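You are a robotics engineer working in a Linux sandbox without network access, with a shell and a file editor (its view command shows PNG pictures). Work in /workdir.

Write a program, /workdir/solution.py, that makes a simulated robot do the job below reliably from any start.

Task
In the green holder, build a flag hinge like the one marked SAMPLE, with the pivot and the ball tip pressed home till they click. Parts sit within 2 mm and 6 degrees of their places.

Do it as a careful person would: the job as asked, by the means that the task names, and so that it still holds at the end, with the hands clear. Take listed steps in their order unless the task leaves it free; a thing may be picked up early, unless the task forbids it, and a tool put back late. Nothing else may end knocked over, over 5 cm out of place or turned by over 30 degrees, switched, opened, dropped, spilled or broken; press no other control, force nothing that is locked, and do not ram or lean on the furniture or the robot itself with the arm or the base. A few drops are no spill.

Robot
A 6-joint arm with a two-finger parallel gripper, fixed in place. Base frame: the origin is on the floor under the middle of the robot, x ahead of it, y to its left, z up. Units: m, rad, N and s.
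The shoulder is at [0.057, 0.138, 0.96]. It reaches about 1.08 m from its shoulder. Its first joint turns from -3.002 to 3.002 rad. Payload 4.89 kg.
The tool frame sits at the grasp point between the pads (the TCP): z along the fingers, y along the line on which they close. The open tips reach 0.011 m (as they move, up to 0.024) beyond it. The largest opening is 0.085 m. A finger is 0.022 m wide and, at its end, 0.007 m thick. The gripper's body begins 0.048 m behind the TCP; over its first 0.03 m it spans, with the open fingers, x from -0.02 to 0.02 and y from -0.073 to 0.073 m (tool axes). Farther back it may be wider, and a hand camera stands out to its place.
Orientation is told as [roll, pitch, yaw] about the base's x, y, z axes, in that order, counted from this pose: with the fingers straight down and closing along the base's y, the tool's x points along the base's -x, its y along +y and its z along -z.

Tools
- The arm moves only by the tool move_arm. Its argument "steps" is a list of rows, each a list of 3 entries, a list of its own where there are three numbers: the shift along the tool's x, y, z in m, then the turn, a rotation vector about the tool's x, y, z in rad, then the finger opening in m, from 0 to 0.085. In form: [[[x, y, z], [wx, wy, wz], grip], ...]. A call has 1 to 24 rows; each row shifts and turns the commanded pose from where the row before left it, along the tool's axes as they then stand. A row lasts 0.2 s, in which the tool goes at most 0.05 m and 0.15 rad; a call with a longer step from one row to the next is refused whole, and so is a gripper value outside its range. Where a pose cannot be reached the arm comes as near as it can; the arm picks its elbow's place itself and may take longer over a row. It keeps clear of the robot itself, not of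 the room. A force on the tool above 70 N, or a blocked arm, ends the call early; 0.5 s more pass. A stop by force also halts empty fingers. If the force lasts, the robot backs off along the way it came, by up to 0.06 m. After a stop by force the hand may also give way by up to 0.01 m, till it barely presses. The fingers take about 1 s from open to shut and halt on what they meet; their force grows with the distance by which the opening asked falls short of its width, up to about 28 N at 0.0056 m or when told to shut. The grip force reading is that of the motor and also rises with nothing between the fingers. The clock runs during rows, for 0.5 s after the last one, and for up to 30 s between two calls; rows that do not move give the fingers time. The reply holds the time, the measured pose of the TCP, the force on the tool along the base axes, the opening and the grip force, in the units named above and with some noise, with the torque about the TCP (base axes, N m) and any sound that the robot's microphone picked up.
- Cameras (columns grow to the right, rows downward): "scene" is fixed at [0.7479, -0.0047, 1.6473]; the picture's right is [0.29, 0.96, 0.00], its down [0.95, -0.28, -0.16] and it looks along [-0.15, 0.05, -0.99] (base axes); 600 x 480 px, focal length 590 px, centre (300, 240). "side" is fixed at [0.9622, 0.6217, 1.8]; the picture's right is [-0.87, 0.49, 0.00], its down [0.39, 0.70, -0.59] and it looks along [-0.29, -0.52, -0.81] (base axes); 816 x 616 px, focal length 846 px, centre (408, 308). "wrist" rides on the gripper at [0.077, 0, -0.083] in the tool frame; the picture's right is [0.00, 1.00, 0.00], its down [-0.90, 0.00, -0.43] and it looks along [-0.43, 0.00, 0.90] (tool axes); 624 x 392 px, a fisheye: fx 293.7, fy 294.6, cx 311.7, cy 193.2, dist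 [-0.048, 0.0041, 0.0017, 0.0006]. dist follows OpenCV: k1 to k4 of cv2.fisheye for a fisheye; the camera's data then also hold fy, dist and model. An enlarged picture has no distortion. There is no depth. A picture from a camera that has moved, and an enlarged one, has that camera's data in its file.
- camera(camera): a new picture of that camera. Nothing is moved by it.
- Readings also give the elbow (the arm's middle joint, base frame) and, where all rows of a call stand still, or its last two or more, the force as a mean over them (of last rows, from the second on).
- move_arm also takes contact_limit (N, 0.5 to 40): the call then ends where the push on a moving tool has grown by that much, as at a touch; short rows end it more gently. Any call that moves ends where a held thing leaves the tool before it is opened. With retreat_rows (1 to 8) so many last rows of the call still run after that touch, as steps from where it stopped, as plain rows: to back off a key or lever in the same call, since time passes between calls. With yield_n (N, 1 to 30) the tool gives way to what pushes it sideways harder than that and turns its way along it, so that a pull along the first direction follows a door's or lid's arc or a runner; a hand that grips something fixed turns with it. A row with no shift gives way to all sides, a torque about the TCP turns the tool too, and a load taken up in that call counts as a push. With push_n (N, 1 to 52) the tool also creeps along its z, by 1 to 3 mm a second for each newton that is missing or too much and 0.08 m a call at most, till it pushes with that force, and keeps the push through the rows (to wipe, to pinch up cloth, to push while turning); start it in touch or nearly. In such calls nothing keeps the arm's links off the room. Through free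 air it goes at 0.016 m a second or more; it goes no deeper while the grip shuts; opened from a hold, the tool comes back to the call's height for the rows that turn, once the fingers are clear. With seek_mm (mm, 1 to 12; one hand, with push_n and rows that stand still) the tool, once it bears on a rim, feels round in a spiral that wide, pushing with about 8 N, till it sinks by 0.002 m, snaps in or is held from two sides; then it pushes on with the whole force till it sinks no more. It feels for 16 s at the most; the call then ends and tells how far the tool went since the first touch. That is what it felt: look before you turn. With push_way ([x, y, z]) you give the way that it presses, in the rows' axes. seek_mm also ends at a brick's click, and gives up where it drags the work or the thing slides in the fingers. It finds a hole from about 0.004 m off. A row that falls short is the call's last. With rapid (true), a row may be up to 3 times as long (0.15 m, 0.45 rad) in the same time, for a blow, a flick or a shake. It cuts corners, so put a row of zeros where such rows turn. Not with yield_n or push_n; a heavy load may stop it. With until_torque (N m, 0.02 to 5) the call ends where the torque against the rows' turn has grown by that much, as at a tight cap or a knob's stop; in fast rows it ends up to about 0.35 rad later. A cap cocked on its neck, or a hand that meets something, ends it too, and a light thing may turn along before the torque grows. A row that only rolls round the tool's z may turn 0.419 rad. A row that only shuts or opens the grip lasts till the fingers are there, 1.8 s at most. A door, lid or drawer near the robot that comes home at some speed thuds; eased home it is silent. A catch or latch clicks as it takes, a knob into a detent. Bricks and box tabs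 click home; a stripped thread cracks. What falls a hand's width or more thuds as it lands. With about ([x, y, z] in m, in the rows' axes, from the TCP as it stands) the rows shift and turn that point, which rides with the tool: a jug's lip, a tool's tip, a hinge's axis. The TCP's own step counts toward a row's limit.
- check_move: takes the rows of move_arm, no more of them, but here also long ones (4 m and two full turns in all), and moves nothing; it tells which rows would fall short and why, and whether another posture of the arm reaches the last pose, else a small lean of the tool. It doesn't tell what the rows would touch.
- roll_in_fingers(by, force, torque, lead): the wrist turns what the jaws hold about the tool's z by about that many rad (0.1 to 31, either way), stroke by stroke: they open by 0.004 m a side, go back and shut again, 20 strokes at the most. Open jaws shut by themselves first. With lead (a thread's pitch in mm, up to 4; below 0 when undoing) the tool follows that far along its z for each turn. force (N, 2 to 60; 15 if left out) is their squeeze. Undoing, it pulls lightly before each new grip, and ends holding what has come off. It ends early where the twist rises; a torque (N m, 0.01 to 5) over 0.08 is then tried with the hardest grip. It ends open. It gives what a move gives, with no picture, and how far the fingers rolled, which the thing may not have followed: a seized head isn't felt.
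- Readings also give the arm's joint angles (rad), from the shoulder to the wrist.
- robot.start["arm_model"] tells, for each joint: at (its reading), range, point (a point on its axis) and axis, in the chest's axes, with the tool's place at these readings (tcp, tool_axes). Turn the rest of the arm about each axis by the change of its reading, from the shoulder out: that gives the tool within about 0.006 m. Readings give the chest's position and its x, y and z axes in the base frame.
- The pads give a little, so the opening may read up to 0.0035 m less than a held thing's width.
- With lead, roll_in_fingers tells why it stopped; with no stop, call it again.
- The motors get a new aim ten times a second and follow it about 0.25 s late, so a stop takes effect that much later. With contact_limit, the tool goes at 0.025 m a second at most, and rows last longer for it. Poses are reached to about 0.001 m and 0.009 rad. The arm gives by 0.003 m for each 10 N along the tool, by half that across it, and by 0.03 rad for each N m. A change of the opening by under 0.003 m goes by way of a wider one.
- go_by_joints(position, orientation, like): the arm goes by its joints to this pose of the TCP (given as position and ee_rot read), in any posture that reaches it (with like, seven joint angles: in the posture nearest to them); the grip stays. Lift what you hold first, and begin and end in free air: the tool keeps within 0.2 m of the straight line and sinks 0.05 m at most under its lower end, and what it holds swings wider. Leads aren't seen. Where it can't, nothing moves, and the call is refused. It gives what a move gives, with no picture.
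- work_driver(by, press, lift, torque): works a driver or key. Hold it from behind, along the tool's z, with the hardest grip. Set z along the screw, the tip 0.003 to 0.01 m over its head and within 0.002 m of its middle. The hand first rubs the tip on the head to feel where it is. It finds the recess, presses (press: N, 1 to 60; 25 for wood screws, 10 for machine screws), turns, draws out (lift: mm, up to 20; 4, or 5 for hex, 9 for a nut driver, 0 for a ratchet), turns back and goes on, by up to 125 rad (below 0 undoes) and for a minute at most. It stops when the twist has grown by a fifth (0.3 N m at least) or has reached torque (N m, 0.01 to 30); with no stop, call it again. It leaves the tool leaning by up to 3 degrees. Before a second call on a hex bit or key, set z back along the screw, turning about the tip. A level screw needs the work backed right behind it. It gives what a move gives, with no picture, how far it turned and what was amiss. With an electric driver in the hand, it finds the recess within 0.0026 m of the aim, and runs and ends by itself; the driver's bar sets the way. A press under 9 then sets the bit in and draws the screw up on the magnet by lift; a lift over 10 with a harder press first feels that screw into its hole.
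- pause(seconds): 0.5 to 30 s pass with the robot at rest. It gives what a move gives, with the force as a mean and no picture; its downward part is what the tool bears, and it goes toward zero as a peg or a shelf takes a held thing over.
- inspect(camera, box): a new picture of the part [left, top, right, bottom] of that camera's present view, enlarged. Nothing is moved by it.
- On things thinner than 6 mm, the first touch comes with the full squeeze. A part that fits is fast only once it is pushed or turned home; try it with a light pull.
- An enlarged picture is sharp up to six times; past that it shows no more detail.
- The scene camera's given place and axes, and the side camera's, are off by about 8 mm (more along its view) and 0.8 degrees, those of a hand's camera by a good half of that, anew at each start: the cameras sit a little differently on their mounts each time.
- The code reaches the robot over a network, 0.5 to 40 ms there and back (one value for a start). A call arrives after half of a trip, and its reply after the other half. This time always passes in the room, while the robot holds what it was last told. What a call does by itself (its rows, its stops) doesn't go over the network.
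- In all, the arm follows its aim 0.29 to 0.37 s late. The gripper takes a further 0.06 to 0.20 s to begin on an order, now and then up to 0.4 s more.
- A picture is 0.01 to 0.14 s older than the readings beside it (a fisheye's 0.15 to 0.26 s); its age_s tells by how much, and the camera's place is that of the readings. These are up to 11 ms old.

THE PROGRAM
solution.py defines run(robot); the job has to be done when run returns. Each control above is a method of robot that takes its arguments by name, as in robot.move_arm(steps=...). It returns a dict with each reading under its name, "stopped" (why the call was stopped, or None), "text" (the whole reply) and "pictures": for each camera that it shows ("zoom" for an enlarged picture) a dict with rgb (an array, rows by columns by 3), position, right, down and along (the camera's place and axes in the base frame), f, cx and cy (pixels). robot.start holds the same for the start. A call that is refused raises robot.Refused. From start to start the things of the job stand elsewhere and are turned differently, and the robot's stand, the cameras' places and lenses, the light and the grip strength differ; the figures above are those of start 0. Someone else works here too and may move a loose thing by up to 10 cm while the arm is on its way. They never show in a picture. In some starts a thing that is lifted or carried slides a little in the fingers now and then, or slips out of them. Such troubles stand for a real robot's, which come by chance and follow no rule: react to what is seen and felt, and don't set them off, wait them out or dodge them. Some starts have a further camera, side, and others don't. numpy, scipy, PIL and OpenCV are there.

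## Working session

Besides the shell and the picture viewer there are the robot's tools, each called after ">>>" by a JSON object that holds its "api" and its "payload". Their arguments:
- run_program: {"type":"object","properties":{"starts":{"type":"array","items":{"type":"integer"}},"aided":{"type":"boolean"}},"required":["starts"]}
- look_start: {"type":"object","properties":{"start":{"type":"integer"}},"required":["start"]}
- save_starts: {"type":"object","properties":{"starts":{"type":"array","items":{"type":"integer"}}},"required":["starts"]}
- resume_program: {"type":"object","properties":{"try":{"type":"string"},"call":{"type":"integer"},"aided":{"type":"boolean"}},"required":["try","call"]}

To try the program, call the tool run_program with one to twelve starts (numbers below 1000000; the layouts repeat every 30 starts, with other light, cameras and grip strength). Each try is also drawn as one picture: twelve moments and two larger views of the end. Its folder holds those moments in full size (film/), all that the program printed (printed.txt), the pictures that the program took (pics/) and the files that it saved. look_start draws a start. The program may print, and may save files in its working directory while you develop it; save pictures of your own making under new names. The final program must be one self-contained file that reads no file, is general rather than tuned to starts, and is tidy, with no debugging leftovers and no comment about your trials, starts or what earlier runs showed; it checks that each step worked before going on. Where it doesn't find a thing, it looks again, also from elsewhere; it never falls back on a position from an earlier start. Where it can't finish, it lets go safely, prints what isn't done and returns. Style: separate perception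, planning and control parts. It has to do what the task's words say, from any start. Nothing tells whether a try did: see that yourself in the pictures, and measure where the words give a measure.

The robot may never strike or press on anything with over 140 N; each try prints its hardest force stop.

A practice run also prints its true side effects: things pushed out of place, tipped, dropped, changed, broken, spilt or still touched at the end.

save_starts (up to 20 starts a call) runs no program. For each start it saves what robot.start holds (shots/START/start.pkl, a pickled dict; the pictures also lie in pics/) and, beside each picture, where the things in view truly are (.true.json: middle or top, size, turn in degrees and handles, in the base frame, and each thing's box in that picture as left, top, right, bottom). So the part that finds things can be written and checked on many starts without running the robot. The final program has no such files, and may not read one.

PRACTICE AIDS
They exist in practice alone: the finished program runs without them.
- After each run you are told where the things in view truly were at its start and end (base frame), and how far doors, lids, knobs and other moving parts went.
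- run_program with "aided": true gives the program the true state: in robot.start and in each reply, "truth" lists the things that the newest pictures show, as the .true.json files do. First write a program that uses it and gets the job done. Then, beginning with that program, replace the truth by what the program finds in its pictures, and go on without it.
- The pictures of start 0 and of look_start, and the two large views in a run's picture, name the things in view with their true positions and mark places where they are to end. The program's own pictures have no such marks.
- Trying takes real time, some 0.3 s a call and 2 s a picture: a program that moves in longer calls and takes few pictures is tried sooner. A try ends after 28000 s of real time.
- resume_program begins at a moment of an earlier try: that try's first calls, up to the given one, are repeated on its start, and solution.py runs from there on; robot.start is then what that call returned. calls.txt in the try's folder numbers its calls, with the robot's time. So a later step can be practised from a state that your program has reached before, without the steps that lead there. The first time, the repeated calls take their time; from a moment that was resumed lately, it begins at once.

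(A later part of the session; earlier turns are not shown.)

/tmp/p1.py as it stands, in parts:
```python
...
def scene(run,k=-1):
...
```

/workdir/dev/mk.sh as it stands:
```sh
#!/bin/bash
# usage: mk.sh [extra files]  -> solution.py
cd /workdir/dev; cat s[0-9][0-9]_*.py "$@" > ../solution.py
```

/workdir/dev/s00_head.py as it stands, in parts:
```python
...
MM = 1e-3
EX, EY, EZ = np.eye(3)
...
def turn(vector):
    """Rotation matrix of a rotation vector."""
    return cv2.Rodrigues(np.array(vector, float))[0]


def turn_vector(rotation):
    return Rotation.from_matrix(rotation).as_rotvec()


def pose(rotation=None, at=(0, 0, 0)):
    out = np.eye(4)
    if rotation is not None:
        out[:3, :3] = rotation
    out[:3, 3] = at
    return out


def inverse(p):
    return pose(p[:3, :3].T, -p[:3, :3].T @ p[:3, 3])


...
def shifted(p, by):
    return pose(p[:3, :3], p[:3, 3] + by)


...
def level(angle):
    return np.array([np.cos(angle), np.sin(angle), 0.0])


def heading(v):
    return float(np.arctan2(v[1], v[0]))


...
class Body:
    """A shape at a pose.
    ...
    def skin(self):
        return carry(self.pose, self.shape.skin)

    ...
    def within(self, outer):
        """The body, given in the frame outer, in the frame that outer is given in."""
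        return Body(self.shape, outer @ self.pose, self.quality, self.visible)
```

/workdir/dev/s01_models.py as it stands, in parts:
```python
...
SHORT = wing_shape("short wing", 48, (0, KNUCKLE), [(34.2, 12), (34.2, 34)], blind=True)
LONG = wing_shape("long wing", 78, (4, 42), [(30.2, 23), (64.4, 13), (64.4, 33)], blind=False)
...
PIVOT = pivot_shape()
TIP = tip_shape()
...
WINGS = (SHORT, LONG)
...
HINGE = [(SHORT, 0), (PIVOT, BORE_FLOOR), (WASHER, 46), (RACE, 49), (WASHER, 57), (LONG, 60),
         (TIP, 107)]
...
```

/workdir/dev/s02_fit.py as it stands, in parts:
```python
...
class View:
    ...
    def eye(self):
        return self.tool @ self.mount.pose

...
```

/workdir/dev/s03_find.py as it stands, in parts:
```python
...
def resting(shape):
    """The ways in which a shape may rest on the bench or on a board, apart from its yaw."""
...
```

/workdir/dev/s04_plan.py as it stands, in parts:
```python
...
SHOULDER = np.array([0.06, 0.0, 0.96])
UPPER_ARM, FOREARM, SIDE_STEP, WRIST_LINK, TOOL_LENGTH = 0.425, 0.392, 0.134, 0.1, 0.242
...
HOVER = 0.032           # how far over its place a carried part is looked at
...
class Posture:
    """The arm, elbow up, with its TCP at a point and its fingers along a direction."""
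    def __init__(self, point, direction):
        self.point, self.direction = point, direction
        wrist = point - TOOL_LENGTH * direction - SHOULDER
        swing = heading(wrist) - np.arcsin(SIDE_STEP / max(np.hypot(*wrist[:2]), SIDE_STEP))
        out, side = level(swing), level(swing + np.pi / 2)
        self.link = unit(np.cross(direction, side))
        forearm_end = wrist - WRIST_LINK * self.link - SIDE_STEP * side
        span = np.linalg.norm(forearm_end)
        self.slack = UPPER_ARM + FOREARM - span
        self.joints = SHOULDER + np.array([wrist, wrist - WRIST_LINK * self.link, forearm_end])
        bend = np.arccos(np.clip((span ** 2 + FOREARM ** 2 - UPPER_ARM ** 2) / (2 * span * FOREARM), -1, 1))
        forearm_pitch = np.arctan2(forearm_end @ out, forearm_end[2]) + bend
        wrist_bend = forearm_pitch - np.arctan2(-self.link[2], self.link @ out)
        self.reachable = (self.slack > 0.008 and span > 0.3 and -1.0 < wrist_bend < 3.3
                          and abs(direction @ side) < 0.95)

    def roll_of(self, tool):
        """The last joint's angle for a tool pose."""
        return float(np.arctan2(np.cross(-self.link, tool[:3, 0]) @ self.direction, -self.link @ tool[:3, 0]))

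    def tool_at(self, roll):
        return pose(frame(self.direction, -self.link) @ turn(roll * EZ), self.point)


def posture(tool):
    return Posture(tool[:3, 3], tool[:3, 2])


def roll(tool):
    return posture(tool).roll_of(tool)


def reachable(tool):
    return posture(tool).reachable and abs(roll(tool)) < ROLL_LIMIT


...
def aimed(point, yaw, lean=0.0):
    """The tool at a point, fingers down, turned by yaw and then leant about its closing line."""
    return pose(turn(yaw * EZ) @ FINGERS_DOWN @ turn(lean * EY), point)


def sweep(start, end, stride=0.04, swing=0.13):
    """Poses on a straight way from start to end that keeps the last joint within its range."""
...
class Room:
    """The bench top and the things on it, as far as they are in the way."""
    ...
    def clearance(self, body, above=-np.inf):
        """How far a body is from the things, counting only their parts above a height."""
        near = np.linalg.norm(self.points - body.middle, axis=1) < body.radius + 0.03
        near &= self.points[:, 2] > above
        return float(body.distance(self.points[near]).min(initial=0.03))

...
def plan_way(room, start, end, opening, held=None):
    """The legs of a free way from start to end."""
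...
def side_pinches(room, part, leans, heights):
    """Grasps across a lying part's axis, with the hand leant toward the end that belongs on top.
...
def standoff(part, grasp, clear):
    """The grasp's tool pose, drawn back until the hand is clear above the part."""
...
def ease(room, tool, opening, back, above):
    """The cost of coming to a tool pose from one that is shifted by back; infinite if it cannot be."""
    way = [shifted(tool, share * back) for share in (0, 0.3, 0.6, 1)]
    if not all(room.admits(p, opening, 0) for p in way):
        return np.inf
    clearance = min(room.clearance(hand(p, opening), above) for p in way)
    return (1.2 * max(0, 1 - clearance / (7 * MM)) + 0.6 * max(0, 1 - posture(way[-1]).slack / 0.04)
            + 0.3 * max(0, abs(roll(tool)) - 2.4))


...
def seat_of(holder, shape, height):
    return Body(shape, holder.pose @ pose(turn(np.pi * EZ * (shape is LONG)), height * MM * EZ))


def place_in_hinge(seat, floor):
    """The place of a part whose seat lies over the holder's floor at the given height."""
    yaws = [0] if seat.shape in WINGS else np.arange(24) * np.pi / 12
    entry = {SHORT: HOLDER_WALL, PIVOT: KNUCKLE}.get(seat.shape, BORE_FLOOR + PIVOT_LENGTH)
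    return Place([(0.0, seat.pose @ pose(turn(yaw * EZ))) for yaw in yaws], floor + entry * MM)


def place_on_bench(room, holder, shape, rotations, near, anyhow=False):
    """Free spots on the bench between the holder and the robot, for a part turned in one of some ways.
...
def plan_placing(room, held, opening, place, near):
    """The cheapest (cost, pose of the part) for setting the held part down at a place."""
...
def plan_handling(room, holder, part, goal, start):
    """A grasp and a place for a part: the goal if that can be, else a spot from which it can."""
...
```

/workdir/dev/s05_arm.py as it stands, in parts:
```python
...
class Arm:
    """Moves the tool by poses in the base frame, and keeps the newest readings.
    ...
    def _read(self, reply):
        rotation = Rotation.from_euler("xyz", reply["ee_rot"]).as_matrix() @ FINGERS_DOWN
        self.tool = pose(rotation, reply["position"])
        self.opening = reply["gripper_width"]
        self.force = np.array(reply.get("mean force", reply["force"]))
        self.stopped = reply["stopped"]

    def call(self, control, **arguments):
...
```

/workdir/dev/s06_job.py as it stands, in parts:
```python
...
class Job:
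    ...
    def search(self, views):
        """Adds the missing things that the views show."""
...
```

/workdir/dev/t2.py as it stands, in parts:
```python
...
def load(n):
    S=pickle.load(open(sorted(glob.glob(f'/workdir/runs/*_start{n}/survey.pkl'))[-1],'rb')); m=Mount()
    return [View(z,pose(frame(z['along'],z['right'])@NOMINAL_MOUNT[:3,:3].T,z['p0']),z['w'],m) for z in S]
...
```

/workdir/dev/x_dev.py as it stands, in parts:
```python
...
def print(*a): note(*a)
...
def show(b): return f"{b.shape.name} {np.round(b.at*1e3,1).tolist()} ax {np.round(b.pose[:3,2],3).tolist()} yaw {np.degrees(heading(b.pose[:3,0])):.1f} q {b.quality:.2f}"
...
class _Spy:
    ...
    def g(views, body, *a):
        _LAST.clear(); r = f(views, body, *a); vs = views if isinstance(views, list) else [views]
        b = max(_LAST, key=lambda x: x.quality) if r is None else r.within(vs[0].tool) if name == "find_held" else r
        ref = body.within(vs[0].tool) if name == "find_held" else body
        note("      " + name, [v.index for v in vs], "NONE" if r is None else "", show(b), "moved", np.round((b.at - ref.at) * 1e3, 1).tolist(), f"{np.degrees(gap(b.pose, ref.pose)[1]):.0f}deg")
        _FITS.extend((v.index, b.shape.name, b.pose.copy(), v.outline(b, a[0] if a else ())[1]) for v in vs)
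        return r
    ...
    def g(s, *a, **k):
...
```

```bash
cd /workdir; sed -n 1,135p dev/s01_models.py; cat dev/lib.py; cat dev/sum.sh dev/lg.sh
```

```text
KNUCKLE = 46            # height of a wing's knuckle, mm
BORE_FLOOR = 12         # height of the bottom of the short wing's blind bore, mm
PIVOT_LENGTH = 105
BOARD_TOP = 10          # thickness of the wooden boards, mm
HOLDER_FLOOR = 8        # thickness of the holder's base, mm
HOLDER_WALL = 16


def wing_shape(name, length, leaf, holes, blind):
    """Knuckle along z from its lower end, leaf along x."""
    mouth = [(6.25, KNUCKLE), (5.25, KNUCKLE - 1), (5.25, KNUCKLE - 2)]
    foot = [(0, 0)] if blind else [(r, KNUCKLE - z) for r, z in mouth[::-1]]
    shape = Shape(name).turned([*foot, (10, 0), (10, KNUCKLE), *mouth]).rod(10, 0, KNUCKLE)
    shape.box((10, length), (-2, 2), leaf, without=["-x"])
    for (x, z), side in itertools.product(holes, (-1, 1)):
        shape.circle(2.9, (x, 2 * side, z), (0, side), (0, side), EY)
    if blind:
        shape.circle(10, (0, 0, BORE_FLOOR - 1), (1, 0), (1, 0))
    return shape


def ring_shape(name, radius, height):
    profile = [(5.25, 1), (5.8, 0), (radius, 0), (radius, height), (5.8, height), (5.25, height - 1)]
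    return Shape(name, 1.0).turned(profile).rod(radius, 0, height)


def pivot_shape():
    shape = Shape("pivot").turned([(0, 0), (3.8, 0), (5, 1.2), (5, 94), (4.3, 95), (0, 95)], rounded=True)
    shape.turned([(3.5, 95), (3.5, 103.7), (2.3, PIVOT_LENGTH), (0, PIVOT_LENGTH)], rounded=True)
    return shape.rod(5, 0, 95).rod(3.5, 95, PIVOT_LENGTH)


def tip_shape():
    shape = Shape("ball tip", 1.0).turned([(3.7, 1), (4.4, 0), (10, 0), (10, 9.7), (8, 11.2)])
    return shape.rod(10, 0, 10).ball(9, 21.3)


def holder_shape():
    """Origin on the floor of the pocket under the knuckle's axis, x along the leaf's slot."""
    shape = Shape("holder", 2.0).box((-41.8, 79.8), (-23.8, 23.8), (-HOLDER_FLOOR, 0))
    wall = (0, HOLDER_WALL + 0.2)
    for side in (-1, 1):
        shape.box((-10.25, 10.25), sorted((12.4 * side, 18 * side)), wall, without=["-z"])
        shape.box((22.3, 48.4), sorted((4.35 * side, 18 * side)), wall, without=["-z"])
        shape.box(sorted((19 + 31.5 * side, 19 + 37 * side)), (-18, 18), wall, without=["-z"])
        for x0, x1 in ((-18, 10), (22, 56)):
            shape.line((x0, 18 * side, 0), (x1, 18 * side, 0), side * EY, side * EY)
        shape.line((19 + 37 * side, -18, 0), (19 + 37 * side, 18, 0), side * EX, side * EX)
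        bolt = [[19 + 50.1 * side, 0, 4] + 6.1 * level(np.pi * (2 * i + 1) / 6) for i in range(7)]
        for a, b in itertools.pairwise(bolt):
            shape.line(a, b, EZ, EZ)
        shape.rod(6, 0, 4, x=19 + 50.1 * side)
    return shape


RING_PEGS = [(-46, -22, 20), (0, -22, 20), (46, -22, 20)]     # seats on the parts board, mm
PIVOT_SOCKET = (-35, 27, BOARD_TOP)


def parts_board_shape():
    shape = Shape("parts board", 3.0).box((-70, 70), (-50, 50), (0, BOARD_TOP), without=["-z"])
    shape.box((-50, -20), (12, 42), (BOARD_TOP, 45.3), without=["-z"])
    for x, y, z in RING_PEGS:
        shape.rod(7, BOARD_TOP, z, x, y)
    return shape


def peg_board_shape():
    """Origin on the bench under the board's one peg."""
    shape = Shape("peg board", 3.0).box((-97, 27), (-74, 26), (0, BOARD_TOP), without=["-z"])
    return shape.turned([(4.5, BOARD_TOP), (4.5, 36), (0, 36)]).rod(4.5, BOARD_TOP, 36)


def sample_shape():
    """Origin on the bench under the hinge's axis, x along the short wing's leaf."""
    foot = 30
    shape = Shape("sample", 3.0).box((-80, 57), (-20, 20), (0, foot), without=["-z"])
    shape.turned([(10, foot), (10, foot + 116), (8, foot + 117.5)]).rod(10, foot, foot + 116)
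    shape.box((10, 48), (-2, 2), (foot, foot + 46), without=["-x", "-z"])
    shape.box((-78, -10), (-2, 2), (foot + 64, foot + 102), without=["+x"])
    return shape.ball(9, foot + 127.3)


SHORT = wing_shape("short wing", 48, (0, KNUCKLE), [(34.2, 12), (34.2, 34)], blind=True)
LONG = wing_shape("long wing", 78, (4, 42), [(30.2, 23), (64.4, 13), (64.4, 33)], blind=False)
WASHER = ring_shape("washer", 9.85, 3)
RACE = ring_shape("ball race", 10, 7.6)
PIVOT = pivot_shape()
TIP = tip_shape()
HOLDER = holder_shape()
PARTS_BOARD = parts_board_shape()
PEG_BOARD = peg_board_shape()
SAMPLE = sample_shape()
WINGS = (SHORT, LONG)
RINGS = (WASHER, RACE)
SMALL = (*RINGS, TIP)
ROUND = (*SMALL, PIVOT)
PRESSED = (PIVOT, TIP)
PARTS = (*WINGS, *ROUND)

# The hinge from the bottom up: each part with the height of its lower end in the holder, mm.
HINGE = [(SHORT, 0), (PIVOT, BORE_FLOOR), (WASHER, 46), (RACE, 49), (WASHER, 57), (LONG, 60),
         (TIP, 107)]

WIDEST = 0.085          # largest finger opening
PAD = 11                # half the width of a finger, mm


def finger_reach(opening):
    """How far the finger tips stand out beyond the TCP."""
    return np.sqrt(57.15 ** 2 - max(opening / MM / 2 - 6.2, 0) ** 2) * MM - 33.15 * MM


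@functools.lru_cache(maxsize=None)
def hand_shape(opening_mm):
    """The gripper with its camera and the last link of the arm, in the tool frame."""
    tip, half = finger_reach(opening_mm * MM) / MM, opening_mm / 2
    shape = Shape("hand")
    for side in (-1, 1):
        def across(inner, outer):
            return sorted((side * inner, side * outer))
        shape.block((-PAD, PAD), across(half, half + 7), (tip - 38, tip))
        shape.block((-8, 8), across(half + 7, half + 13), (tip - 38, tip - 7))
        shape.block((-18, 18), across(half + 2, half + 29), (tip - 56, tip - 38))
    shape.block((-20, 20), (-58 - half * 0.4, 58 + half * 0.4), (-100, -48))
    shape.block((-55, -30), (-16, 16), (-126, -84)).block((38, 101), (-16, 16), (-132, -84))
    return shape.rod(40, -215, -100)


def hand(tool, opening):
    return Body(hand_shape(round(opening / MM)), tool)

import glob,pickle,time,sys,json,re
for _f in sorted(glob.glob('/workdir/dev/s[0-9][0-9]_*.py')): exec(compile(open(_f).read(),_f,'exec'))
np.set_printoptions(suppress=True,linewidth=170,precision=3)
def draw(v,bodies,k=1,others=()):
    im=cv2.resize(v.rgb,None,fx=k,fy=k,interpolation=cv2.INTER_CUBIC)
    for b in bodies:
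        for u in v.outline(b,others)[1]: cv2.circle(im,tuple(np.round(((u+.5)*k-.5)*16).astype(int).tolist()),14,(255,0,0),-1,cv2.LINE_AA,4)
    return im
def sheet(ims,cols,name='/workdir/pics/a.png',scale=1):
    ims=list(ims)
    while len(ims)%cols: ims.append(ims[0]*0)
    M=np.vstack([np.hstack(ims[i:i+cols]) for i in range(0,len(ims),cols)]); cv2.imwrite(name,cv2.resize(M,None,fx=scale,fy=scale,interpolation=cv2.INTER_AREA)[...,::-1])
def show(b): return f"{b.shape.name} {np.round(b.at*1e3,2)} axis {np.round(b.pose[:3,2],3)} yaw {np.degrees(heading(b.pose[:3,0])):.1f} q {b.quality:.2f}"
def views_of(run):
    D=pickle.load(open(glob.glob('/workdir/runs/'+run)[0]+'/views.pkl','rb')); m=Mount(); m.pose=D['mount']
    class L(dict):
        def __missing__(s,i):
            z=D['views'][i]; s[i]=View(dict(z,rgb=cv2.imdecode(z['jpg'],1)),z['tool'],z['w'],m); return s[i]
    F={}
    for j,name,p,px in D['fits']: F[j,name]=p
    return L(),F
def crop(v,point,half,bodies=(),out=470,others=()):
    u=v.project(np.array(point)); h=half*v.scale(point); k=out/(2*h)
    im=cv2.warpAffine(v.rgb,np.array([[k,0,out/2-k*u[0]],[0,k,out/2-k*u[1]]]),(out,out),flags=cv2.INTER_CUBIC)
    for b in bodies:
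        for p in v.outline(b,others)[1]: cv2.circle(im,tuple(np.round(((p-u)*k+out/2)*16).astype(int).tolist()),18,(255,0,0),-1,cv2.LINE_AA,4)
    return im
#!/bin/bash
# usage: sum.sh RUNPREFIX  -> troubles and doubtful fits of each start
for d in /workdir/runs/$1_start*; do echo "== ${d##*/}: $(grep -c '^   #' $d/log.txt) calls, $(grep -o "heard': '[a-z, ]*" $d/log.txt | cut -c10- | tr '\n' ' ')"
grep -E "^DROP|^!!|^Trace|plan bench|^> press_home|^> swing|NONE| q 0\.[0-5].*moved|moved.*[^0-9]([5-9]|[1-9][0-9])\.[0-9][],]" $d/log.txt | sed -E 's/ ax \[[^]]*\]//; s/^ +//' | cut -c1-140; done
#!/bin/bash
# usage: lg.sh RUN [from-pattern]  -> condensed log without the moves
cat /workdir/runs/$1/log.txt | grep -vE "^   #[0-9]+ view" | grep -E "^[>!<]|heard|stopped|      (plan|held|mount)|^      (fit|  ?[a-z])|^[a-z]" | cut -c1-190
```

```bash
cd /workdir/dev; cat > x_chk.py <<'E'

def run(robot):
    import pickle, time
    arm = Arm(robot); out = []
    rng = np.random.default_rng(1)
    T0 = arm.tool
    for n in range(420):
        P = np.array([rng.uniform(0.6, 0.9), rng.uniform(-0.3, 0.4), rng.uniform(0.78, 1.0)])
        az = rng.uniform(-np.pi, np.pi) if n % 3 == 0 else heading(P) - 0.2 + rng.choice([-1, -1, 1]) * np.pi / 2 + rng.normal() * 0.4
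        r = rng.uniform(-2.95, 2.95); w = float(rng.choice([0.02, 0.04, 0.085]))
        poses = [T0] + sweep(T0, Posture(P, -EZ).tool_at(r), 0.3, 0.9)
        k = len(poses) - 1
        for tl in np.linspace(0.3, 1.55, 24 - k):
            poses.append(Posture(P, -np.cos(tl) * EZ + np.sin(tl) * level(az)).tool_at(r))
        steps = [inverse(a) @ b for a, b in itertools.pairwise(poses)]
        rows = [[s[:3, 3].tolist(), turn_vector(s[:3, :3]).tolist(), w] for s in steps]
        t = time.time()
        try: rep = robot.check_move(steps=rows)
        except robot.Refused as e: rep = dict(text="REFUSED " + str(e))
        out.append(dict(poses=poses[1:], w=w, rep={k: v for k, v in rep.items() if k != "pictures"}, t=time.time() - t))
    pickle.dump(out, open("chk.pkl", "wb"))
    print("done")
E
./mk.sh x_chk.py
```

```text
(no output)
```

>>> {"api": "run_program", "payload": {"starts": [0]}}

```text
start 0: the program ran to its end; ended at 10 s after 420 calls; force stops 0; side effects: none; picture: runs/025_start0/film.png
truly, at the start (base frame, m): short hinge wing middle [0.706, -0.068, 0.773], turned 164.0 degrees; brass washer middle [0.702, 0.222, 0.771], turned -98.0 degrees; black ball race middle [0.696, 0.176, 0.774], turned -98.0 degrees; brass washer middle [0.689, 0.131, 0.771], turned -98.0 degrees; long hinge wing middle [0.743, 0.009, 0.772], turned 179.0 degrees; stepped pivot middle [0.749, 0.204, 0.812], turned -98.0 degrees; ball tip middle [0.749, 0.158, 0.775], turned 85.0 degrees; parts board middle [0.718, 0.173, 0.772], turned -98.0 degrees
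truly, at the end (base frame, m): short hinge wing middle [0.706, -0.068, 0.773], turned 164.0 degrees; brass washer middle [0.702, 0.222, 0.771], turned -98.0 degrees; black ball race middle [0.696, 0.176, 0.774], turned -98.0 degrees; brass washer middle [0.689, 0.131, 0.771], turned -98.0 degrees; long hinge wing middle [0.743, 0.009, 0.772], turned 179.0 degrees; stepped pivot middle [0.749, 0.204, 0.812], turned -98.0 degrees; ball tip middle [0.749, 0.158, 0.775], turned 85.0 degrees; parts board middle [0.718, 0.173, 0.772], turned -98.0 degrees
done
```

```bash
cd /workdir; python - <<'E'
import pickle,collections,re
D=pickle.load(open('runs/025_start0/chk.pkl','rb'))
for d in D[:6]: print(d['t'],{k:str(v)[:600] for k,v in d['rep'].items()},'\n')
E
```

```text
0.4953734874725342 {'stopped': 'None', 'text': 'would fall short: row 11, 12, 13, 14, 15, 16, 17, 18, 19, 20, 21, 22, 23, 24 (row 11: joint 3 at its end (1 is at the shoulder); short by 0.001 m and 0.052 rad; no clear posture reaches the last pose from here)', 'would fall short': 'row 11, 12, 13, 14, 15, 16, 17, 18, 19, 20, 21, 22, 23, 24 (row 11: joint 3 at its end (1 is at the shoulder); short by 0.001 m and 0.052 rad; no clear posture reaches the last pose from here)'} 

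0.5374493598937988 {'stopped': 'None', 'text': "would fall short: row 18, 19, 20, 21, 22, 23, 24 (row 18: the arm would meet the robot's body; short by 0.0 m and 0.122 rad; no clear posture reaches the last pose from here; it does with the tool turned by [0.175, -0.017, 0.192] rad about the base axes)", 'would fall short': "row 18, 19, 20, 21, 22, 23, 24 (row 18: the arm would meet the robot's body; short by 0.0 m and 0.122 rad; no clear posture reaches the last pose from here; it does with the tool turned by [0.175, -0.017, 0.192] rad about the base axes)"} 

0.6377031803131104 {'stopped': 'None', 'text': "would fall short: row 16, 17, 18, 19, 20, 21, 22, 23, 24 (row 16: the arm would meet the robot's body; short by 0.001 m and 0.07 rad; no clear posture reaches the last pose from here; it does with the tool turned by [0.209, 0.087, -0.105] rad about the base axes)", 'would fall short': "row 16, 17, 18, 19, 20, 21, 22, 23, 24 (row 16: the arm would meet the robot's body; short by 0.001 m and 0.07 rad; no clear posture reaches the last pose from here; it does with the tool turned by [0.209, 0.087, -0.105] rad about the base axes)"} 

0.364102840423584 {'stopped': 'None', 'text': "would fall short: row 23, 24 (row 23: the arm would meet the robot's body; short by 0.0 m and 0.087 rad; no clear posture reaches the last pose from here; it does with the tool turned by [0.209, 0.035, 0.157] rad about the base axes)", 'would fall short': "row 23, 24 (row 23: the arm would meet the robot's body; short by 0.0 m and 0.087 rad; no clear posture reaches the last pose from here; it does with the tool turned by [0.209, 0.035, 0.157] rad about the base axes)"} 

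0.5395967960357666 {'stopped': 'None', 'text': 'would fall short: row 3, 4, 5, 6, 7, 8, 9, 10, 11, 12, 13, 14, 15, 16, 17, 18, 19, 20, 21, 22, 23, 24 (row 3: joint 3 at its end (1 is at the shoulder); short by 0.019 m and 0.087 rad; no clear posture reaches the last pose from here)', 'would fall short': 'row 3, 4, 5, 6, 7, 8, 9, 10, 11, 12, 13, 14, 15, 16, 17, 18, 19, 20, 21, 22, 23, 24 (row 3: joint 3 at its end (1 is at the shoulder); short by 0.019 m and 0.087 rad; no clear posture reaches the last pose from here)'} 

0.4166712760925293 {'stopped': 'None', 'text': 'would fall short: row 15, 16, 17, 18, 19, 20, 21, 22, 23, 24 (row 15: joint 3 at its end (1 is at the shoulder); short by 0.003 m and 0.105 rad; no clear posture reaches the last pose from here; it does with the tool turned by [0.384, -0.122, 0.349] rad about the base axes)', 'would fall short': 'row 15, 16, 17, 18, 19, 20, 21, 22, 23, 24 (row 15: joint 3 at its end (1 is at the shoulder); short by 0.003 m and 0.105 rad; no clear posture reaches the last pose from here; it does with the tool turned by [0.384, -0.122, 0.349] rad about the base axes)'} 
```

```bash
cd /workdir; cat > /tmp/c1.py <<'E'
exec(open('/workdir/dev/lib.py').read())
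import collections
D=pickle.load(open('/workdir/runs/025_start0/chk.pkl','rb'))
def geo(T):
    P=posture(T); w=P.point-TOOL_LENGTH*P.direction-SHOULDER
    sw=heading(w)-np.arcsin(SIDE_STEP/max(np.hypot(*w[:2]),SIDE_STEP)); side=level(sw+np.pi/2); out=level(sw)
    fe=P.joints[2]-SHOULDER; span=np.linalg.norm(fe)
    bend = np.arccos(np.clip((span ** 2 + FOREARM ** 2 - UPPER_ARM ** 2) / (2 * span * FOREARM), -1, 1))
    fp=np.arctan2(fe@out,fe[2])+bend
    wb=fp-np.arctan2(-P.link[2],P.link@out)
    elbow=P.joints[2]-FOREARM*(np.sin(fp)*out+np.cos(fp)*EZ)
    return dict(ds=float(P.direction@side),wb=wb,roll=roll(T),slack=P.slack,side=side,out=out,fe=P.joints[2],elbow=elbow,span=span,P=P)
S=[]
for d in D:
    t=d['rep']['text']; m=re.search(r'would fall short: row (\d+).*?\(row \d+: (.*?);',t)
    k,why=(int(m[1])-1,m[2]) if m else (24,'ok')
    S.append((d,k,why))
if __name__=='__main__':
  print(collections.Counter(w for _,_,w in S))
  for why0 in set(w for _,_,w in S)-{'ok'}:
    print('==',why0)
    R=[]
    for d,k,why in S:
        if why==why0:
            T=d['poses'][k]; g=geo(T)
            if reachable(T): R.append((round(g['ds'],2),round(g['wb'],2),round(g['roll'],2),round(g['slack'],3),round(g['span'],3),d['w'],k,round(T[2,2],2)))
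    print(len(R))
    for r in sorted(R): print('  ',*r)
E
python /tmp/c1.py
```

```text
Counter({'ok': 204, 'joint 3 at its end (1 is at the shoulder)': 117, "the arm would meet the robot's body": 81, 'joint 5 at its end (1 is at the shoulder)': 15, 'joint 4 at its end (1 is at the shoulder)': 3})
== joint 4 at its end (1 is at the shoulder)
0
== joint 3 at its end (1 is at the shoulder)
0
== the arm would meet the robot's body
53
   -0.95 0.65 -1.33 0.037 0.78 0.085 22 -0.08
   -0.94 1.66 -1.37 0.119 0.698 0.02 18 -0.31
   -0.94 2.08 -1.32 0.275 0.542 0.085 18 -0.31
   -0.93 1.54 -1.44 0.195 0.622 0.085 19 -0.26
   -0.92 1.15 -1.62 0.053 0.764 0.04 19 -0.27
   -0.92 1.65 -1.51 0.054 0.763 0.04 17 -0.37
   -0.92 2.22 1.69 0.139 0.678 0.085 17 -0.39
   -0.91 0.51 1.7 0.031 0.786 0.02 21 -0.14
   -0.91 0.8 -1.73 0.05 0.767 0.02 19 -0.26
   -0.91 1.48 1.5 0.077 0.74 0.085 17 -0.37
   -0.91 1.53 -1.55 0.076 0.741 0.04 17 -0.37
   -0.91 3.07 -1.56 0.27 0.547 0.02 17 -0.37
   -0.9 0.46 1.76 0.019 0.798 0.085 22 -0.08
   -0.9 1.91 -1.79 0.14 0.677 0.085 16 -0.44
   -0.9 2.05 -1.57 0.246 0.571 0.085 16 -0.42
   -0.9 2.06 -1.68 0.297 0.52 0.085 16 -0.42
   -0.9 2.18 1.6 0.273 0.544 0.085 16 -0.42
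   -0.9 2.69 1.49 0.213 0.604 0.02 16 -0.42
   -0.89 0.9 0.97 0.106 0.711 0.085 20 -0.2
   -0.89 0.93 1.3 0.056 0.761 0.04 19 -0.26
   -0.89 1.55 -2.15 0.078 0.739 0.085 16 -0.44
   -0.89 1.71 1.31 0.177 0.64 0.02 16 -0.42
   -0.89 2.24 -1.79 0.141 0.676 0.085 16 -0.44
   -0.88 0.34 -1.34 0.04 0.777 0.02 23 -0.02
   -0.88 0.68 0.94 0.14 0.677 0.085 22 -0.08
   -0.88 1.12 -2.34 0.07 0.747 0.02 18 -0.33
   -0.88 1.91 0.6 0.247 0.57 0.04 15 -0.46
   -0.88 2.17 -1.76 0.163 0.654 0.04 15 -0.48
   -0.88 2.2 0.62 0.3 0.517 0.04 15 -0.48
   -0.88 2.63 1.45 0.176 0.641 0.02 16 -0.42
   -0.88 2.9 1.47 0.321 0.496 0.085 16 -0.44
   -0.87 0.45 1.07 0.083 0.734 0.02 23 -0.02
   -0.87 1.27 -2.05 0.148 0.669 0.04 18 -0.33
   -0.87 1.56 -1.92 0.137 0.68 0.04 16 -0.44
   -0.87 1.58 1.1 0.05 0.767 0.04 15 -0.48
   -0.87 1.87 -2.34 0.049 0.768 0.085 15 -0.5
   -0.87 2.1 -2.52 0.247 0.57 0.04 15 -0.5
   -0.87 2.1 -2.36 0.217 0.6 0.02 15 -0.5
   -0.87 2.41 -2.19 0.342 0.475 0.02 15 -0.5
   -0.87 2.44 -1.78 0.288 0.529 0.04 15 -0.5
   -0.87 2.92 -2.32 0.241 0.576 0.04 16 -0.44
   -0.86 1.61 -2.02 0.036 0.781 0.04 15 -0.5
   -0.86 1.75 0.66 0.257 0.56 0.085 15 -0.46
   -0.86 1.89 1.04 0.252 0.565 0.04 16 -0.42
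   -0.86 1.91 0.82 0.162 0.655 0.02 14 -0.51
   -0.86 2.08 0.93 0.308 0.509 0.04 15 -0.48
   -0.86 2.13 -2.16 0.212 0.605 0.04 15 -0.5
   -0.86 2.4 0.76 0.257 0.56 0.04 14 -0.51
   -0.86 2.64 -2.06 0.15 0.667 0.04 16 -0.44
   -0.85 2.02 0.87 0.259 0.558 0.04 14 -0.51
   -0.85 2.57 -2.03 0.174 0.643 0.085 15 -0.5
   -0.84 0.21 1.86 0.021 0.796 0.04 23 -0.02
   -0.76 0.2 1.03 0.01 0.807 0.02 22 -0.08
== joint 5 at its end (1 is at the shoulder)
0
```

```bash
cd /workdir; cat > /tmp/c2.py <<'E'
exec(open('/tmp/c1.py').read().split("if __name__")[0])
for d,k,why in S:
    if why.startswith('the arm') or why.startswith('joint 4') or why.startswith('joint 5'):
        T=d['poses'][k]; g=geo(T)
        if not reachable(T): print(why[:12],round(g['ds'],2),round(g['wb'],2),round(g['roll'],2),round(g['slack'],3),round(g['span'],3),d['w'],k,round(T[2,2],2))
import matplotlib; matplotlib.use('Agg'); import matplotlib.pyplot as plt
E
sed -i '$ d' /tmp/c2.py; cat >> /tmp/c2.py <<'E'
ok=[(g['ds'],g['wb'],g['roll']) for d,k,why in S for T in d['poses'][:k] for g in [geo(T)]]
ok=np.array(ok); 
for lo in np.arange(-1,0,0.1): 
    s=ok[(ok[:,0]>=lo)&(ok[:,0]<lo+.1)]; print(round(lo,1),len(s),s[:,1].min().round(2),s[:,1].max().round(2), (s[:,1]<0.3).sum())
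E
python /tmp/c2.py
```

```text
the arm woul -0.97 3.89 -0.09 0.291 0.526 0.04 22 -0.08
the arm woul -0.96 2.27 1.92 0.144 0.673 0.04 19 -0.27
the arm woul -0.97 1.86 2.0 0.204 0.613 0.085 20 -0.21
the arm woul -0.99 2.6 2.21 0.147 0.67 0.04 21 -0.15
the arm woul -0.78 -0.05 -0.89 -0.006 0.823 0.085 23 -0.02
the arm woul -0.96 2.37 1.99 0.234 0.583 0.085 19 -0.27
the arm woul -0.97 1.25 1.97 0.167 0.65 0.04 21 -0.15
the arm woul -0.96 1.65 -1.18 0.148 0.669 0.02 19 -0.26
joint 5 at i -0.99 2.47 0.25 0.26 0.557 0.04 21 -0.13
the arm woul -0.98 0.4 2.18 0.054 0.763 0.02 23 -0.02
joint 4 at i 0.86 4.85 0.43 0.406 0.411 0.02 23 -0.02
the arm woul -0.95 0.45 -1.11 0.114 0.703 0.02 23 -0.02
joint 5 at i -1.0 2.81 0.19 0.229 0.588 0.02 22 -0.08
joint 5 at i -1.0 1.79 0.21 0.216 0.601 0.02 22 -0.08
the arm woul -0.96 2.86 1.9 0.293 0.524 0.085 19 -0.27
joint 5 at i -1.0 3.15 -0.39 0.208 0.609 0.04 22 -0.08
the arm woul -0.95 4.07 -0.14 0.342 0.475 0.085 22 -0.08
the arm woul -0.88 3.61 0.83 0.278 0.539 0.085 19 -0.26
the arm woul -0.77 0.03 -2.46 -0.01 0.827 0.085 23 -0.02
joint 4 at i 0.84 4.84 1.39 0.475 0.342 0.085 22 -0.08
the arm woul -0.92 3.49 1.69 0.313 0.504 0.085 19 -0.27
joint 5 at i -1.0 2.88 -0.27 0.208 0.609 0.04 22 -0.08
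the arm woul -0.77 0.19 -2.28 -0.0 0.817 0.04 21 -0.15
joint 5 at i -0.99 1.63 0.34 0.225 0.592 0.04 22 -0.08
joint 5 at i -0.99 1.73 2.5 0.178 0.639 0.085 22 -0.09
the arm woul -0.97 1.95 2.01 0.293 0.524 0.04 20 -0.21
joint 5 at i -0.99 1.66 2.4 0.283 0.534 0.04 22 -0.08
joint 5 at i -0.99 3.6 -0.97 0.311 0.506 0.04 22 -0.08
the arm woul -0.98 3.9 -0.18 0.202 0.615 0.085 23 -0.02
the arm woul -0.72 0.15 -2.33 0.001 0.816 0.02 22 -0.08
joint 5 at i -1.0 2.66 -0.83 0.163 0.654 0.085 22 -0.08
joint 5 at i -0.99 1.21 2.24 0.126 0.691 0.085 22 -0.08
the arm woul -0.79 0.19 1.65 0.008 0.809 0.085 23 -0.02
the arm woul -0.89 4.28 -0.01 0.225 0.592 0.085 23 -0.02
joint 5 at i -0.99 0.49 0.36 0.1 0.717 0.04 23 -0.02
the arm woul -0.97 3.69 0.22 0.327 0.49 0.04 20 -0.19
the arm woul -0.91 3.79 -2.61 0.077 0.74 0.04 23 -0.02
joint 5 at i -0.99 1.11 -0.72 0.014 0.803 0.02 22 -0.08
the arm woul -0.88 3.46 1.23 0.344 0.473 0.04 17 -0.37
joint 5 at i -0.99 0.51 0.16 0.076 0.741 0.02 23 -0.02
the arm woul -0.67 0.06 -2.19 -0.009 0.826 0.085 23 -0.02
joint 5 at i -0.99 0.42 0.27 0.068 0.749 0.02 23 -0.02
the arm woul -0.98 3.24 -1.03 0.232 0.585 0.04 21 -0.14
the arm woul -0.94 3.8 0.39 0.39 0.427 0.04 20 -0.19
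the arm woul -0.89 3.42 -2.31 0.282 0.535 0.02 18 -0.33
joint 4 at i 0.51 4.83 -1.68 0.457 0.36 0.04 23 -0.02
-1.0 323 0.19 4.1 2
-0.9 574 0.16 4.35 4
-0.8 590 0.11 4.35 4
-0.7 540 0.1 4.34 5
-0.6 527 0.13 4.76 2
-0.5 502 0.64 4.7 0
-0.4 443 0.49 4.32 0
-0.3 342 0.3 4.34 0
-0.2 137 0.6 4.55 0
-0.1 156 0.15 4.42 2
```

```bash
cd /workdir/dev; mkdir -p bak25; cp s0*.py bak25/; python - <<'E'
s=open('s04_plan.py').read()
old=s[s.index("        self.reachable = (self.slack"):s.index("    def roll_of")]
new='''        self.sideways = direction @ side
        toward_forearm = 0.78 if wrist_bend > 0.6 else 0.5      # any more, and the hand would meet it
        self.reachable = (self.slack > 0.008 and span > 0.3 and -1.0 < wrist_bend < 3.3
                          and -toward_forearm < self.sideways < 0.92)

'''
s=s.replace(old,new)
s=s.replace('''            + 0.3 * max(0, abs(roll(tool)) - 2.4))''','''            + 0.3 * max(0, abs(roll(tool)) - 2.4) + max(0, abs(posture(tool).sideways) - 0.6))''')
open('s04_plan.py','w').write(s)
s=open('s05_arm.py').read()
s=s.replace('''        self.stopped = reply["stopped"]
''','''        short = [f"out of reach in {why}" for key, why in reply.items() if key.startswith("out of reach")]
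        self.stopped = reply["stopped"] or "".join(short)
''')
open('s05_arm.py','w').write(s)
E
ls /workdir/runs | tr '\n' ' ' | cut -c1-3000; grep -l "plan bench" /workdir/runs/0{19,20,23,24}*/log.txt
```

```text
003_start0 004_start0 005_start0 006_start0 006_start1 006_start10 006_start11 006_start2 006_start3 006_start4 006_start5 006_start6 006_start7 006_start8 006_start9 007_start0 008_start0 009_start0 010_start0 011_start0 012_start0 013_start0 013_start2 014_start11 014_start2 014_start21 014_start4 015_start1 015_start12 015_start21 015_start3 015_start4 015_start5 016_start1 016_start5 017_start6 017_start7 017_start8 017_start9 018_start10 018_start13 018_start14 018_start15 019_start10 019_start13 019_start15 019_start16 019_start17 019_start18 019_start6 019_start7 019_start8 019_start9 020_start19 020_start20 020_start22 020_start23 020_start24 020_start25 020_start26 020_start27 020_start28 020_start29 020_start32 020_start41 021_start37 021_start55 022_start38 022_start47 022_start48 022_start57 023_start60 023_start61 023_start62 023_start63 023_start64 023_start65 023_start71 023_start72 023_start74 023_start81 024_start66 024_start79 024_start88 025_start0 
/workdir/runs/019_start15/log.txt
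/workdir/runs/019_start9/log.txt
/workdir/runs/020_start20/log.txt
/workdir/runs/020_start24/log.txt
/workdir/runs/020_start32/log.txt
/workdir/runs/020_start41/log.txt
/workdir/runs/023_start62/log.txt
/workdir/runs/023_start63/log.txt
/workdir/runs/023_start64/log.txt
/workdir/runs/023_start65/log.txt
/workdir/runs/023_start71/log.txt
/workdir/runs/023_start81/log.txt
/workdir/runs/024_start88/log.txt
```

```bash
cat > /tmp/q1.py <<'E'
import sys
exec(open('/tmp/p1.py').read().split("if __name__")[0])
rng=np.random.default_rng(int(sys.argv[1]))
def sw(T): return posture(T).sideways
def chain(B,part):
    holder=B[0]; H=holder.at[2]-0.008; others=[b for b in B if b is not part]
    seat=seat_of(holder,part.shape,dict(HINGE)[part.shape]); goal=place_in_hinge(seat,holder.at[2])
    start=aimed(0.75*level(heading(holder.at))+(H+0.38)*EZ,heading(holder.at)); out=[]
    for step in range(4):
        room=Room(H,others)
        try: g,place=plan_handling(room,holder,part,goal,start)
        except NoWay: return out+['NOGRASP']
        T=part.pose@g.tool
        try: plan_way(Room(H,others+[part]),start,standoff(part,g,0.08),g.opening)
        except NoWay: return out+['NOWAY0']
        held=part.within(inverse(T)); L=shifted(T,0.035*EZ)
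        if not reachable(L): return out+['NOLIFT']
        c,target=plan_placing(room,held,g.width+0.01,place,L)
        rise=place.entry-Body(part.shape,target).skin()[:,2].min()
        hover=shifted(target,(rise+HOVER)*EZ)@inverse(held.pose)
        try: legs=plan_way(room,L,hover,g.width,held)
        except NoWay: return out+['NOWAY1']
        s=[sw(p) for l in legs for p in l]
        out.append(f"{'R' if g.rough else ''}{'goal' if place is goal else 'up' if target[2,2]>0.9 else 'lie'}({min(s):.2f},{max(s):.2f})")
        if place is goal: return out
        part=Body(part.shape,target); start=shifted(target@inverse(held.pose),0.06*EZ)
    return out+['LOOP']
runs=['023_start62','023_start64','023_start71','023_start81','023_start61','023_start72','023_start74','024_start88','023_start60','023_start65']
if sys.argv[2]=='own':
  for run in runs:
    B=scene(run,0)
    for p in B:
        if p.shape in WINGS: t=time.time(); print(run,p.shape.name,round(p.pose[2,2],2),chain(B,p),round(time.time()-t),flush=True)
else:
  for n in range(int(sys.argv[2])):
    run=runs[rng.integers(len(runs))]; B=scene(run,0); shape=[SHORT,LONG,LONG,SHORT,PIVOT,TIP][rng.integers(6)]
    holder=B[0]; H=holder.at[2]-0.008
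    B=[b for b in B if b.shape is not shape]
    st=[b for b in resting(shape) if abs(b.pose[2,2])<0.3][::2]
    while True:
        at=holder.at+holder.pose[:3,0]*rng.uniform(-.3,.3)-level(heading(holder.at))*rng.uniform(-0.03,0.17); at[2]=H
        p=Body(shape,pose(turn(rng.uniform(0,7)*EZ),at)@st[rng.integers(len(st))].pose)
        if Room(H,B).clearance(p)>0.01: break
    t=time.time(); print(run,shape.name,np.round(at[:2],2),round(np.degrees(heading(p.pose[:3,2]))),chain(B+[p],p),round(time.time()-t),flush=True)
E
cd /tmp; export OMP_NUM_THREADS=1; (timeout 500 python /tmp/q1.py 0 own > /tmp/q_own.txt 2>&1 &) ; timeout 500 python /tmp/q1.py 1 30; cat /tmp/q_own.txt
```

```text
023_start61 short wing [0.83 0.31] 94 ['lie(0.00,0.00)', 'up(-0.50,0.87)', 'goal(-0.00,0.00)'] 20
023_start62 long wing [ 0.86 -0.17] -121 ['up(-0.78,0.43)', 'goal(-0.00,0.00)'] 9
023_start74 short wing [0.81 0.24] -161 ['up(-0.28,0.81)', 'goal(0.00,0.00)'] 6
023_start60 ball tip [ 0.86 -0.19] 103 ['goal(-0.57,0.78)'] 2
023_start71 long wing [ 0.77 -0.01] -80 ['up(-0.60,0.53)', 'goal(-0.00,0.00)'] 6
023_start60 long wing [0.88 0.23] 13 ['lie(-0.00,0.00)', 'lie(0.00,0.00)', 'lie(0.00,0.00)', 'lie(0.00,0.00)', 'LOOP'] 34
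023_start74 ball tip [ 0.91 -0.18] 61 ['goal(-0.65,0.56)'] 1
024_start88 short wing [ 0.74 -0.21] 47 ['up(-0.45,0.64)', 'goal(-0.00,0.00)'] 6
024_start88 pivot [0.71 0.01] -173 ['goal(0.41,0.76)'] 1
023_start81 short wing [0.74 0.3 ] 165 ['up(0.16,0.61)', 'goal(-0.00,0.00)'] 4
023_start81 ball tip [ 0.75 -0.  ] 119 ['goal(-0.64,0.72)'] 2
023_start71 short wing [0.7  0.01] -9 ['up(0.25,0.65)', 'goal(-0.00,0.00)'] 8
023_start62 ball tip [ 0.82 -0.17] 167 ['goal(0.14,0.74)'] 1
023_start74 long wing [ 0.75 -0.05] 24 ['up(0.04,0.79)', 'goal(0.00,0.00)'] 6
023_start72 pivot [0.46 0.64] -49 ['goal(-0.60,0.65)'] 2
023_start81 long wing [0.72 0.01] -156 ['up(-0.77,-0.18)', 'goal(-0.00,0.00)'] 5
023_start62 short wing [0.85 0.26] 167 ['up(0.21,0.83)', 'goal(-0.00,0.00)'] 5
023_start72 long wing [0.75 0.17] -131 ['up(0.01,0.59)', 'goal(-0.00,0.00)'] 5
023_start61 long wing [ 0.75 -0.18] -81 ['up(0.41,0.91)', 'goal(0.00,0.00)'] 7
023_start74 short wing [ 0.81 -0.2 ] 153 ['up(-0.32,0.85)', 'goal(0.00,0.00)'] 5
023_start61 short wing [0.92 0.32] -3 ['lie(-0.26,0.27)', 'up(-0.04,0.90)', 'goal(-0.10,0.15)'] 16
023_start81 long wing [0.71 0.09] 37 ['up(-0.01,0.90)', 'goal(-0.00,0.00)'] 5
023_start74 short wing [0.75 0.2 ] 160 ['up(-0.51,0.81)', 'goal(0.00,0.00)'] 6
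023_start65 short wing [ 0.76 -0.25] -70 ['up(0.49,0.64)', 'goal(-0.00,0.00)'] 7
023_start81 ball tip [0.78 0.05] 110 ['goal(-0.70,0.72)'] 2
024_start88 long wing [0.7  0.02] 94 ['up(-0.40,0.64)', 'goal(-0.00,0.00)'] 5
023_start61 ball tip [0.86 0.3 ] 135 ['goal(-0.58,0.61)'] 3
023_start60 short wing [0.86 0.26] -55 ['up(0.53,0.86)', 'goal(-0.00,0.00)'] 8
023_start64 short wing [ 0.68 -0.1 ] 17 ['up(0.05,0.58)', 'goal(-0.00,0.00)'] 6
023_start71 long wing [ 0.76 -0.04] 64 ['up(-0.29,0.55)', 'goal(-0.00,0.00)'] 8
023_start62 long wing 1.0 ['goal(-0.06,-0.00)'] 1
023_start62 short wing 0.01 ['up(0.25,0.77)', 'goal(-0.00,0.00)'] 12
023_start64 long wing 1.0 ['goal(-0.05,-0.00)'] 1
023_start64 short wing -0.01 ['up(-0.69,0.50)', 'goal(-0.00,0.00)'] 8
023_start71 long wing 0.02 ['up(0.17,0.86)', 'goal(-0.00,0.00)'] 8
023_start71 short wing 1.0 ['goal(-0.00,-0.00)'] 1
023_start81 long wing 1.0 ['goal(-0.04,-0.00)'] 1
023_start81 short wing 0.27 ['up(-0.74,0.09)', 'goal(-0.00,0.00)'] 12
023_start61 long wing 1.0 ['goal(-0.15,0.13)'] 1
023_start61 short wing 0.98 ['goal(0.00,0.04)'] 1
023_start72 long wing 1.0 ['goal(-0.04,-0.00)'] 1
023_start72 short wing 0.99 ['goal(-0.05,-0.00)'] 1
023_start74 long wing 1.0 ['goal(0.00,0.03)'] 1
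023_start74 short wing 0.98 ['goal(-0.00,0.19)'] 1
024_start88 long wing 1.0 ['goal(-0.00,0.05)'] 1
024_start88 short wing 1.0 ['goal(-0.00,-0.00)'] 1
023_start60 long wing 1.0 ['goal(-0.00,0.01)'] 1
023_start60 short wing 1.0 ['goal(-0.00,0.00)'] 1
023_start65 long wing 1.0 ['goal(-0.00,0.05)'] 1
023_start65 short wing 1.0 ['goal(-0.00,0.01)'] 1
```

```bash
cat > /tmp/q2.py <<'E'
import sys
sys.argv=['',0,'0']
exec(open('/tmp/q1.py').read())
B=[b for b in scene('023_start60',0) if b.shape is not LONG]; holder=B[0]; H=holder.at[2]-0.008
for b in B: print(show(b))
st=[b for b in resting(LONG) if abs(b.pose[2,2])<0.3][::2]
part=Body(LONG,pose(turn(0*EZ),[0.88,0.23,H])@st[0].pose)
part=Body(LONG,pose(turn((np.radians(13)-heading(part.pose[:3,2]))*EZ),[0.88,0.23,H])@st[0].pose)
seat=seat_of(holder,LONG,60); goal=place_in_hinge(seat,holder.at[2])
start=aimed(0.75*level(heading(holder.at))+(H+0.38)*EZ,heading(holder.at))
for step in range(3):
    room=Room(H,B); print(show(part), np.round(part.middle,3),np.degrees(heading(part.pose[:3,2])))
    G=list(side_pinches(room,part,(0.25,0.35,0.45),[41])); 
    pl=place_on_bench(room,holder,LONG,[np.eye(3)],part.middle)
    print(len(G),sum(reachable(part.pose@g.tool) for g in G))
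    E=[g for g in G if np.isfinite(ease(room,part.pose@g.tool,g.opening,-0.06*(part.pose@g.tool)[:3,2],part.skin()[:,2].min()+MM))]
    print(len(E), [round(plan_placing(room,Body(LONG,inverse(g.tool)),g.opening,pl,part.pose@g.tool)[0],2) for g in E[:30]])
    print(sorted({(round(c,2),*np.round(p[:2,3]-pl.poses[0][1][:2,3]*0,2).tolist()) for c,p in pl.poses[::24]}))
    g,place=plan_handling(room,holder,part,goal,start)
    T=part.pose@g.tool; held=part.within(inverse(T))
    c,target=plan_placing(room,held,g.width+0.01,place,T); part=Body(LONG,target)
E
cd /tmp; OMP_NUM_THREADS=1 timeout 500 python /tmp/q2.py
```

```text
holder [860.2  84.8 756.4] axis [0.    0.001 1.   ] yaw -90.0 q 0.00
sample [982.2 -39.3 745.9] axis [ 0.019 -0.008  1.   ] yaw -89.2 q 0.00
parts board [718.  173.1 748.1] axis [-0.001  0.     1.   ] yaw -97.9 q 0.00
peg board [ 844.5 -140.3  748.3] axis [0.    0.001 1.   ] yaw -90.0 q 0.00
short wing [725.  -73.2 749.3] axis [-0.005  0.001  1.   ] yaw 164.1 q 0.00
pivot [749.9 203.6 758.2] axis [-0.007  0.006  1.   ] yaw -97.9 q 0.00
ball race [696.  176.  768.5] axis [0. 0. 1.] yaw -97.9 q 0.00
washer [702.3 221.6 768.9] axis [-0. -0.  1.] yaw -100.6 q 0.00
washer [689.7 130.5 768.7] axis [-0. -0.  1.] yaw -110.4 q 0.00
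ball tip [749.1 157.6 758.9] axis [0.002 0.001 1.   ] yaw -97.9 q 0.00
long wing [865.2  191.87 758.41] axis [0.974 0.225 0.   ] yaw 103.0 q 0.00 [0.88  0.23  0.755] 13.000000000000002
18 0
0 []
[(np.float64(0.21), 0.81, 0.32), (np.float64(0.28), 0.81, 0.36), (np.float64(0.31), 0.77, 0.36), (np.float64(0.36), 0.73, 0.36), (np.float64(0.36), 0.77, 0.32), (np.float64(0.36), 0.81, 0.4), (np.float64(0.38), 0.77, 0.4), (np.float64(0.42), 0.69, 0.36), (np.float64(0.42), 0.73, 0.4), (np.float64(0.43), 0.81, 0.28), (np.float64(0.47), 0.69, 0.4), (np.float64(0.51), 0.73, 0.32), (np.float64(0.59), 0.81, 0.2), (np.float64(0.62), 0.81, 0.24)]
long wing [880.38 332.45 758.41] axis [-0.707  0.707  0.   ] yaw -135.0 q 0.00 [0.84  0.325 0.755] 134.99999999999997
18 2
0 []
[(np.float64(0.0), 0.81, 0.32), (np.float64(0.08), 0.81, 0.36), (np.float64(0.11), 0.77, 0.36), (np.float64(0.16), 0.81, 0.4), (np.float64(0.18), 0.73, 0.36), (np.float64(0.18), 0.77, 0.4), (np.float64(0.19), 0.77, 0.32), (np.float64(0.23), 0.73, 0.4), (np.float64(0.25), 0.69, 0.36), (np.float64(0.29), 0.69, 0.4), (np.float64(0.36), 0.73, 0.32), (np.float64(0.37), 0.81, 0.28), (np.float64(0.53), 0.69, 0.32), (np.float64(0.7), 0.81, 0.24)]
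long wing [880.38 332.45 758.41] axis [-0.707  0.707  0.   ] yaw -135.0 q 0.00 [0.84  0.325 0.755] 134.99999999999997
18 2
0 []
[(np.float64(0.0), 0.81, 0.32), (np.float64(0.08), 0.81, 0.36), (np.float64(0.11), 0.77, 0.36), (np.float64(0.16), 0.81, 0.4), (np.float64(0.18), 0.73, 0.36), (np.float64(0.18), 0.77, 0.4), (np.float64(0.19), 0.77, 0.32), (np.float64(0.23), 0.73, 0.4), (np.float64(0.25), 0.69, 0.36), (np.float64(0.29), 0.69, 0.4), (np.float64(0.36), 0.73, 0.32), (np.float64(0.37), 0.81, 0.28), (np.float64(0.53), 0.69, 0.32), (np.float64(0.7), 0.81, 0.24)]
```

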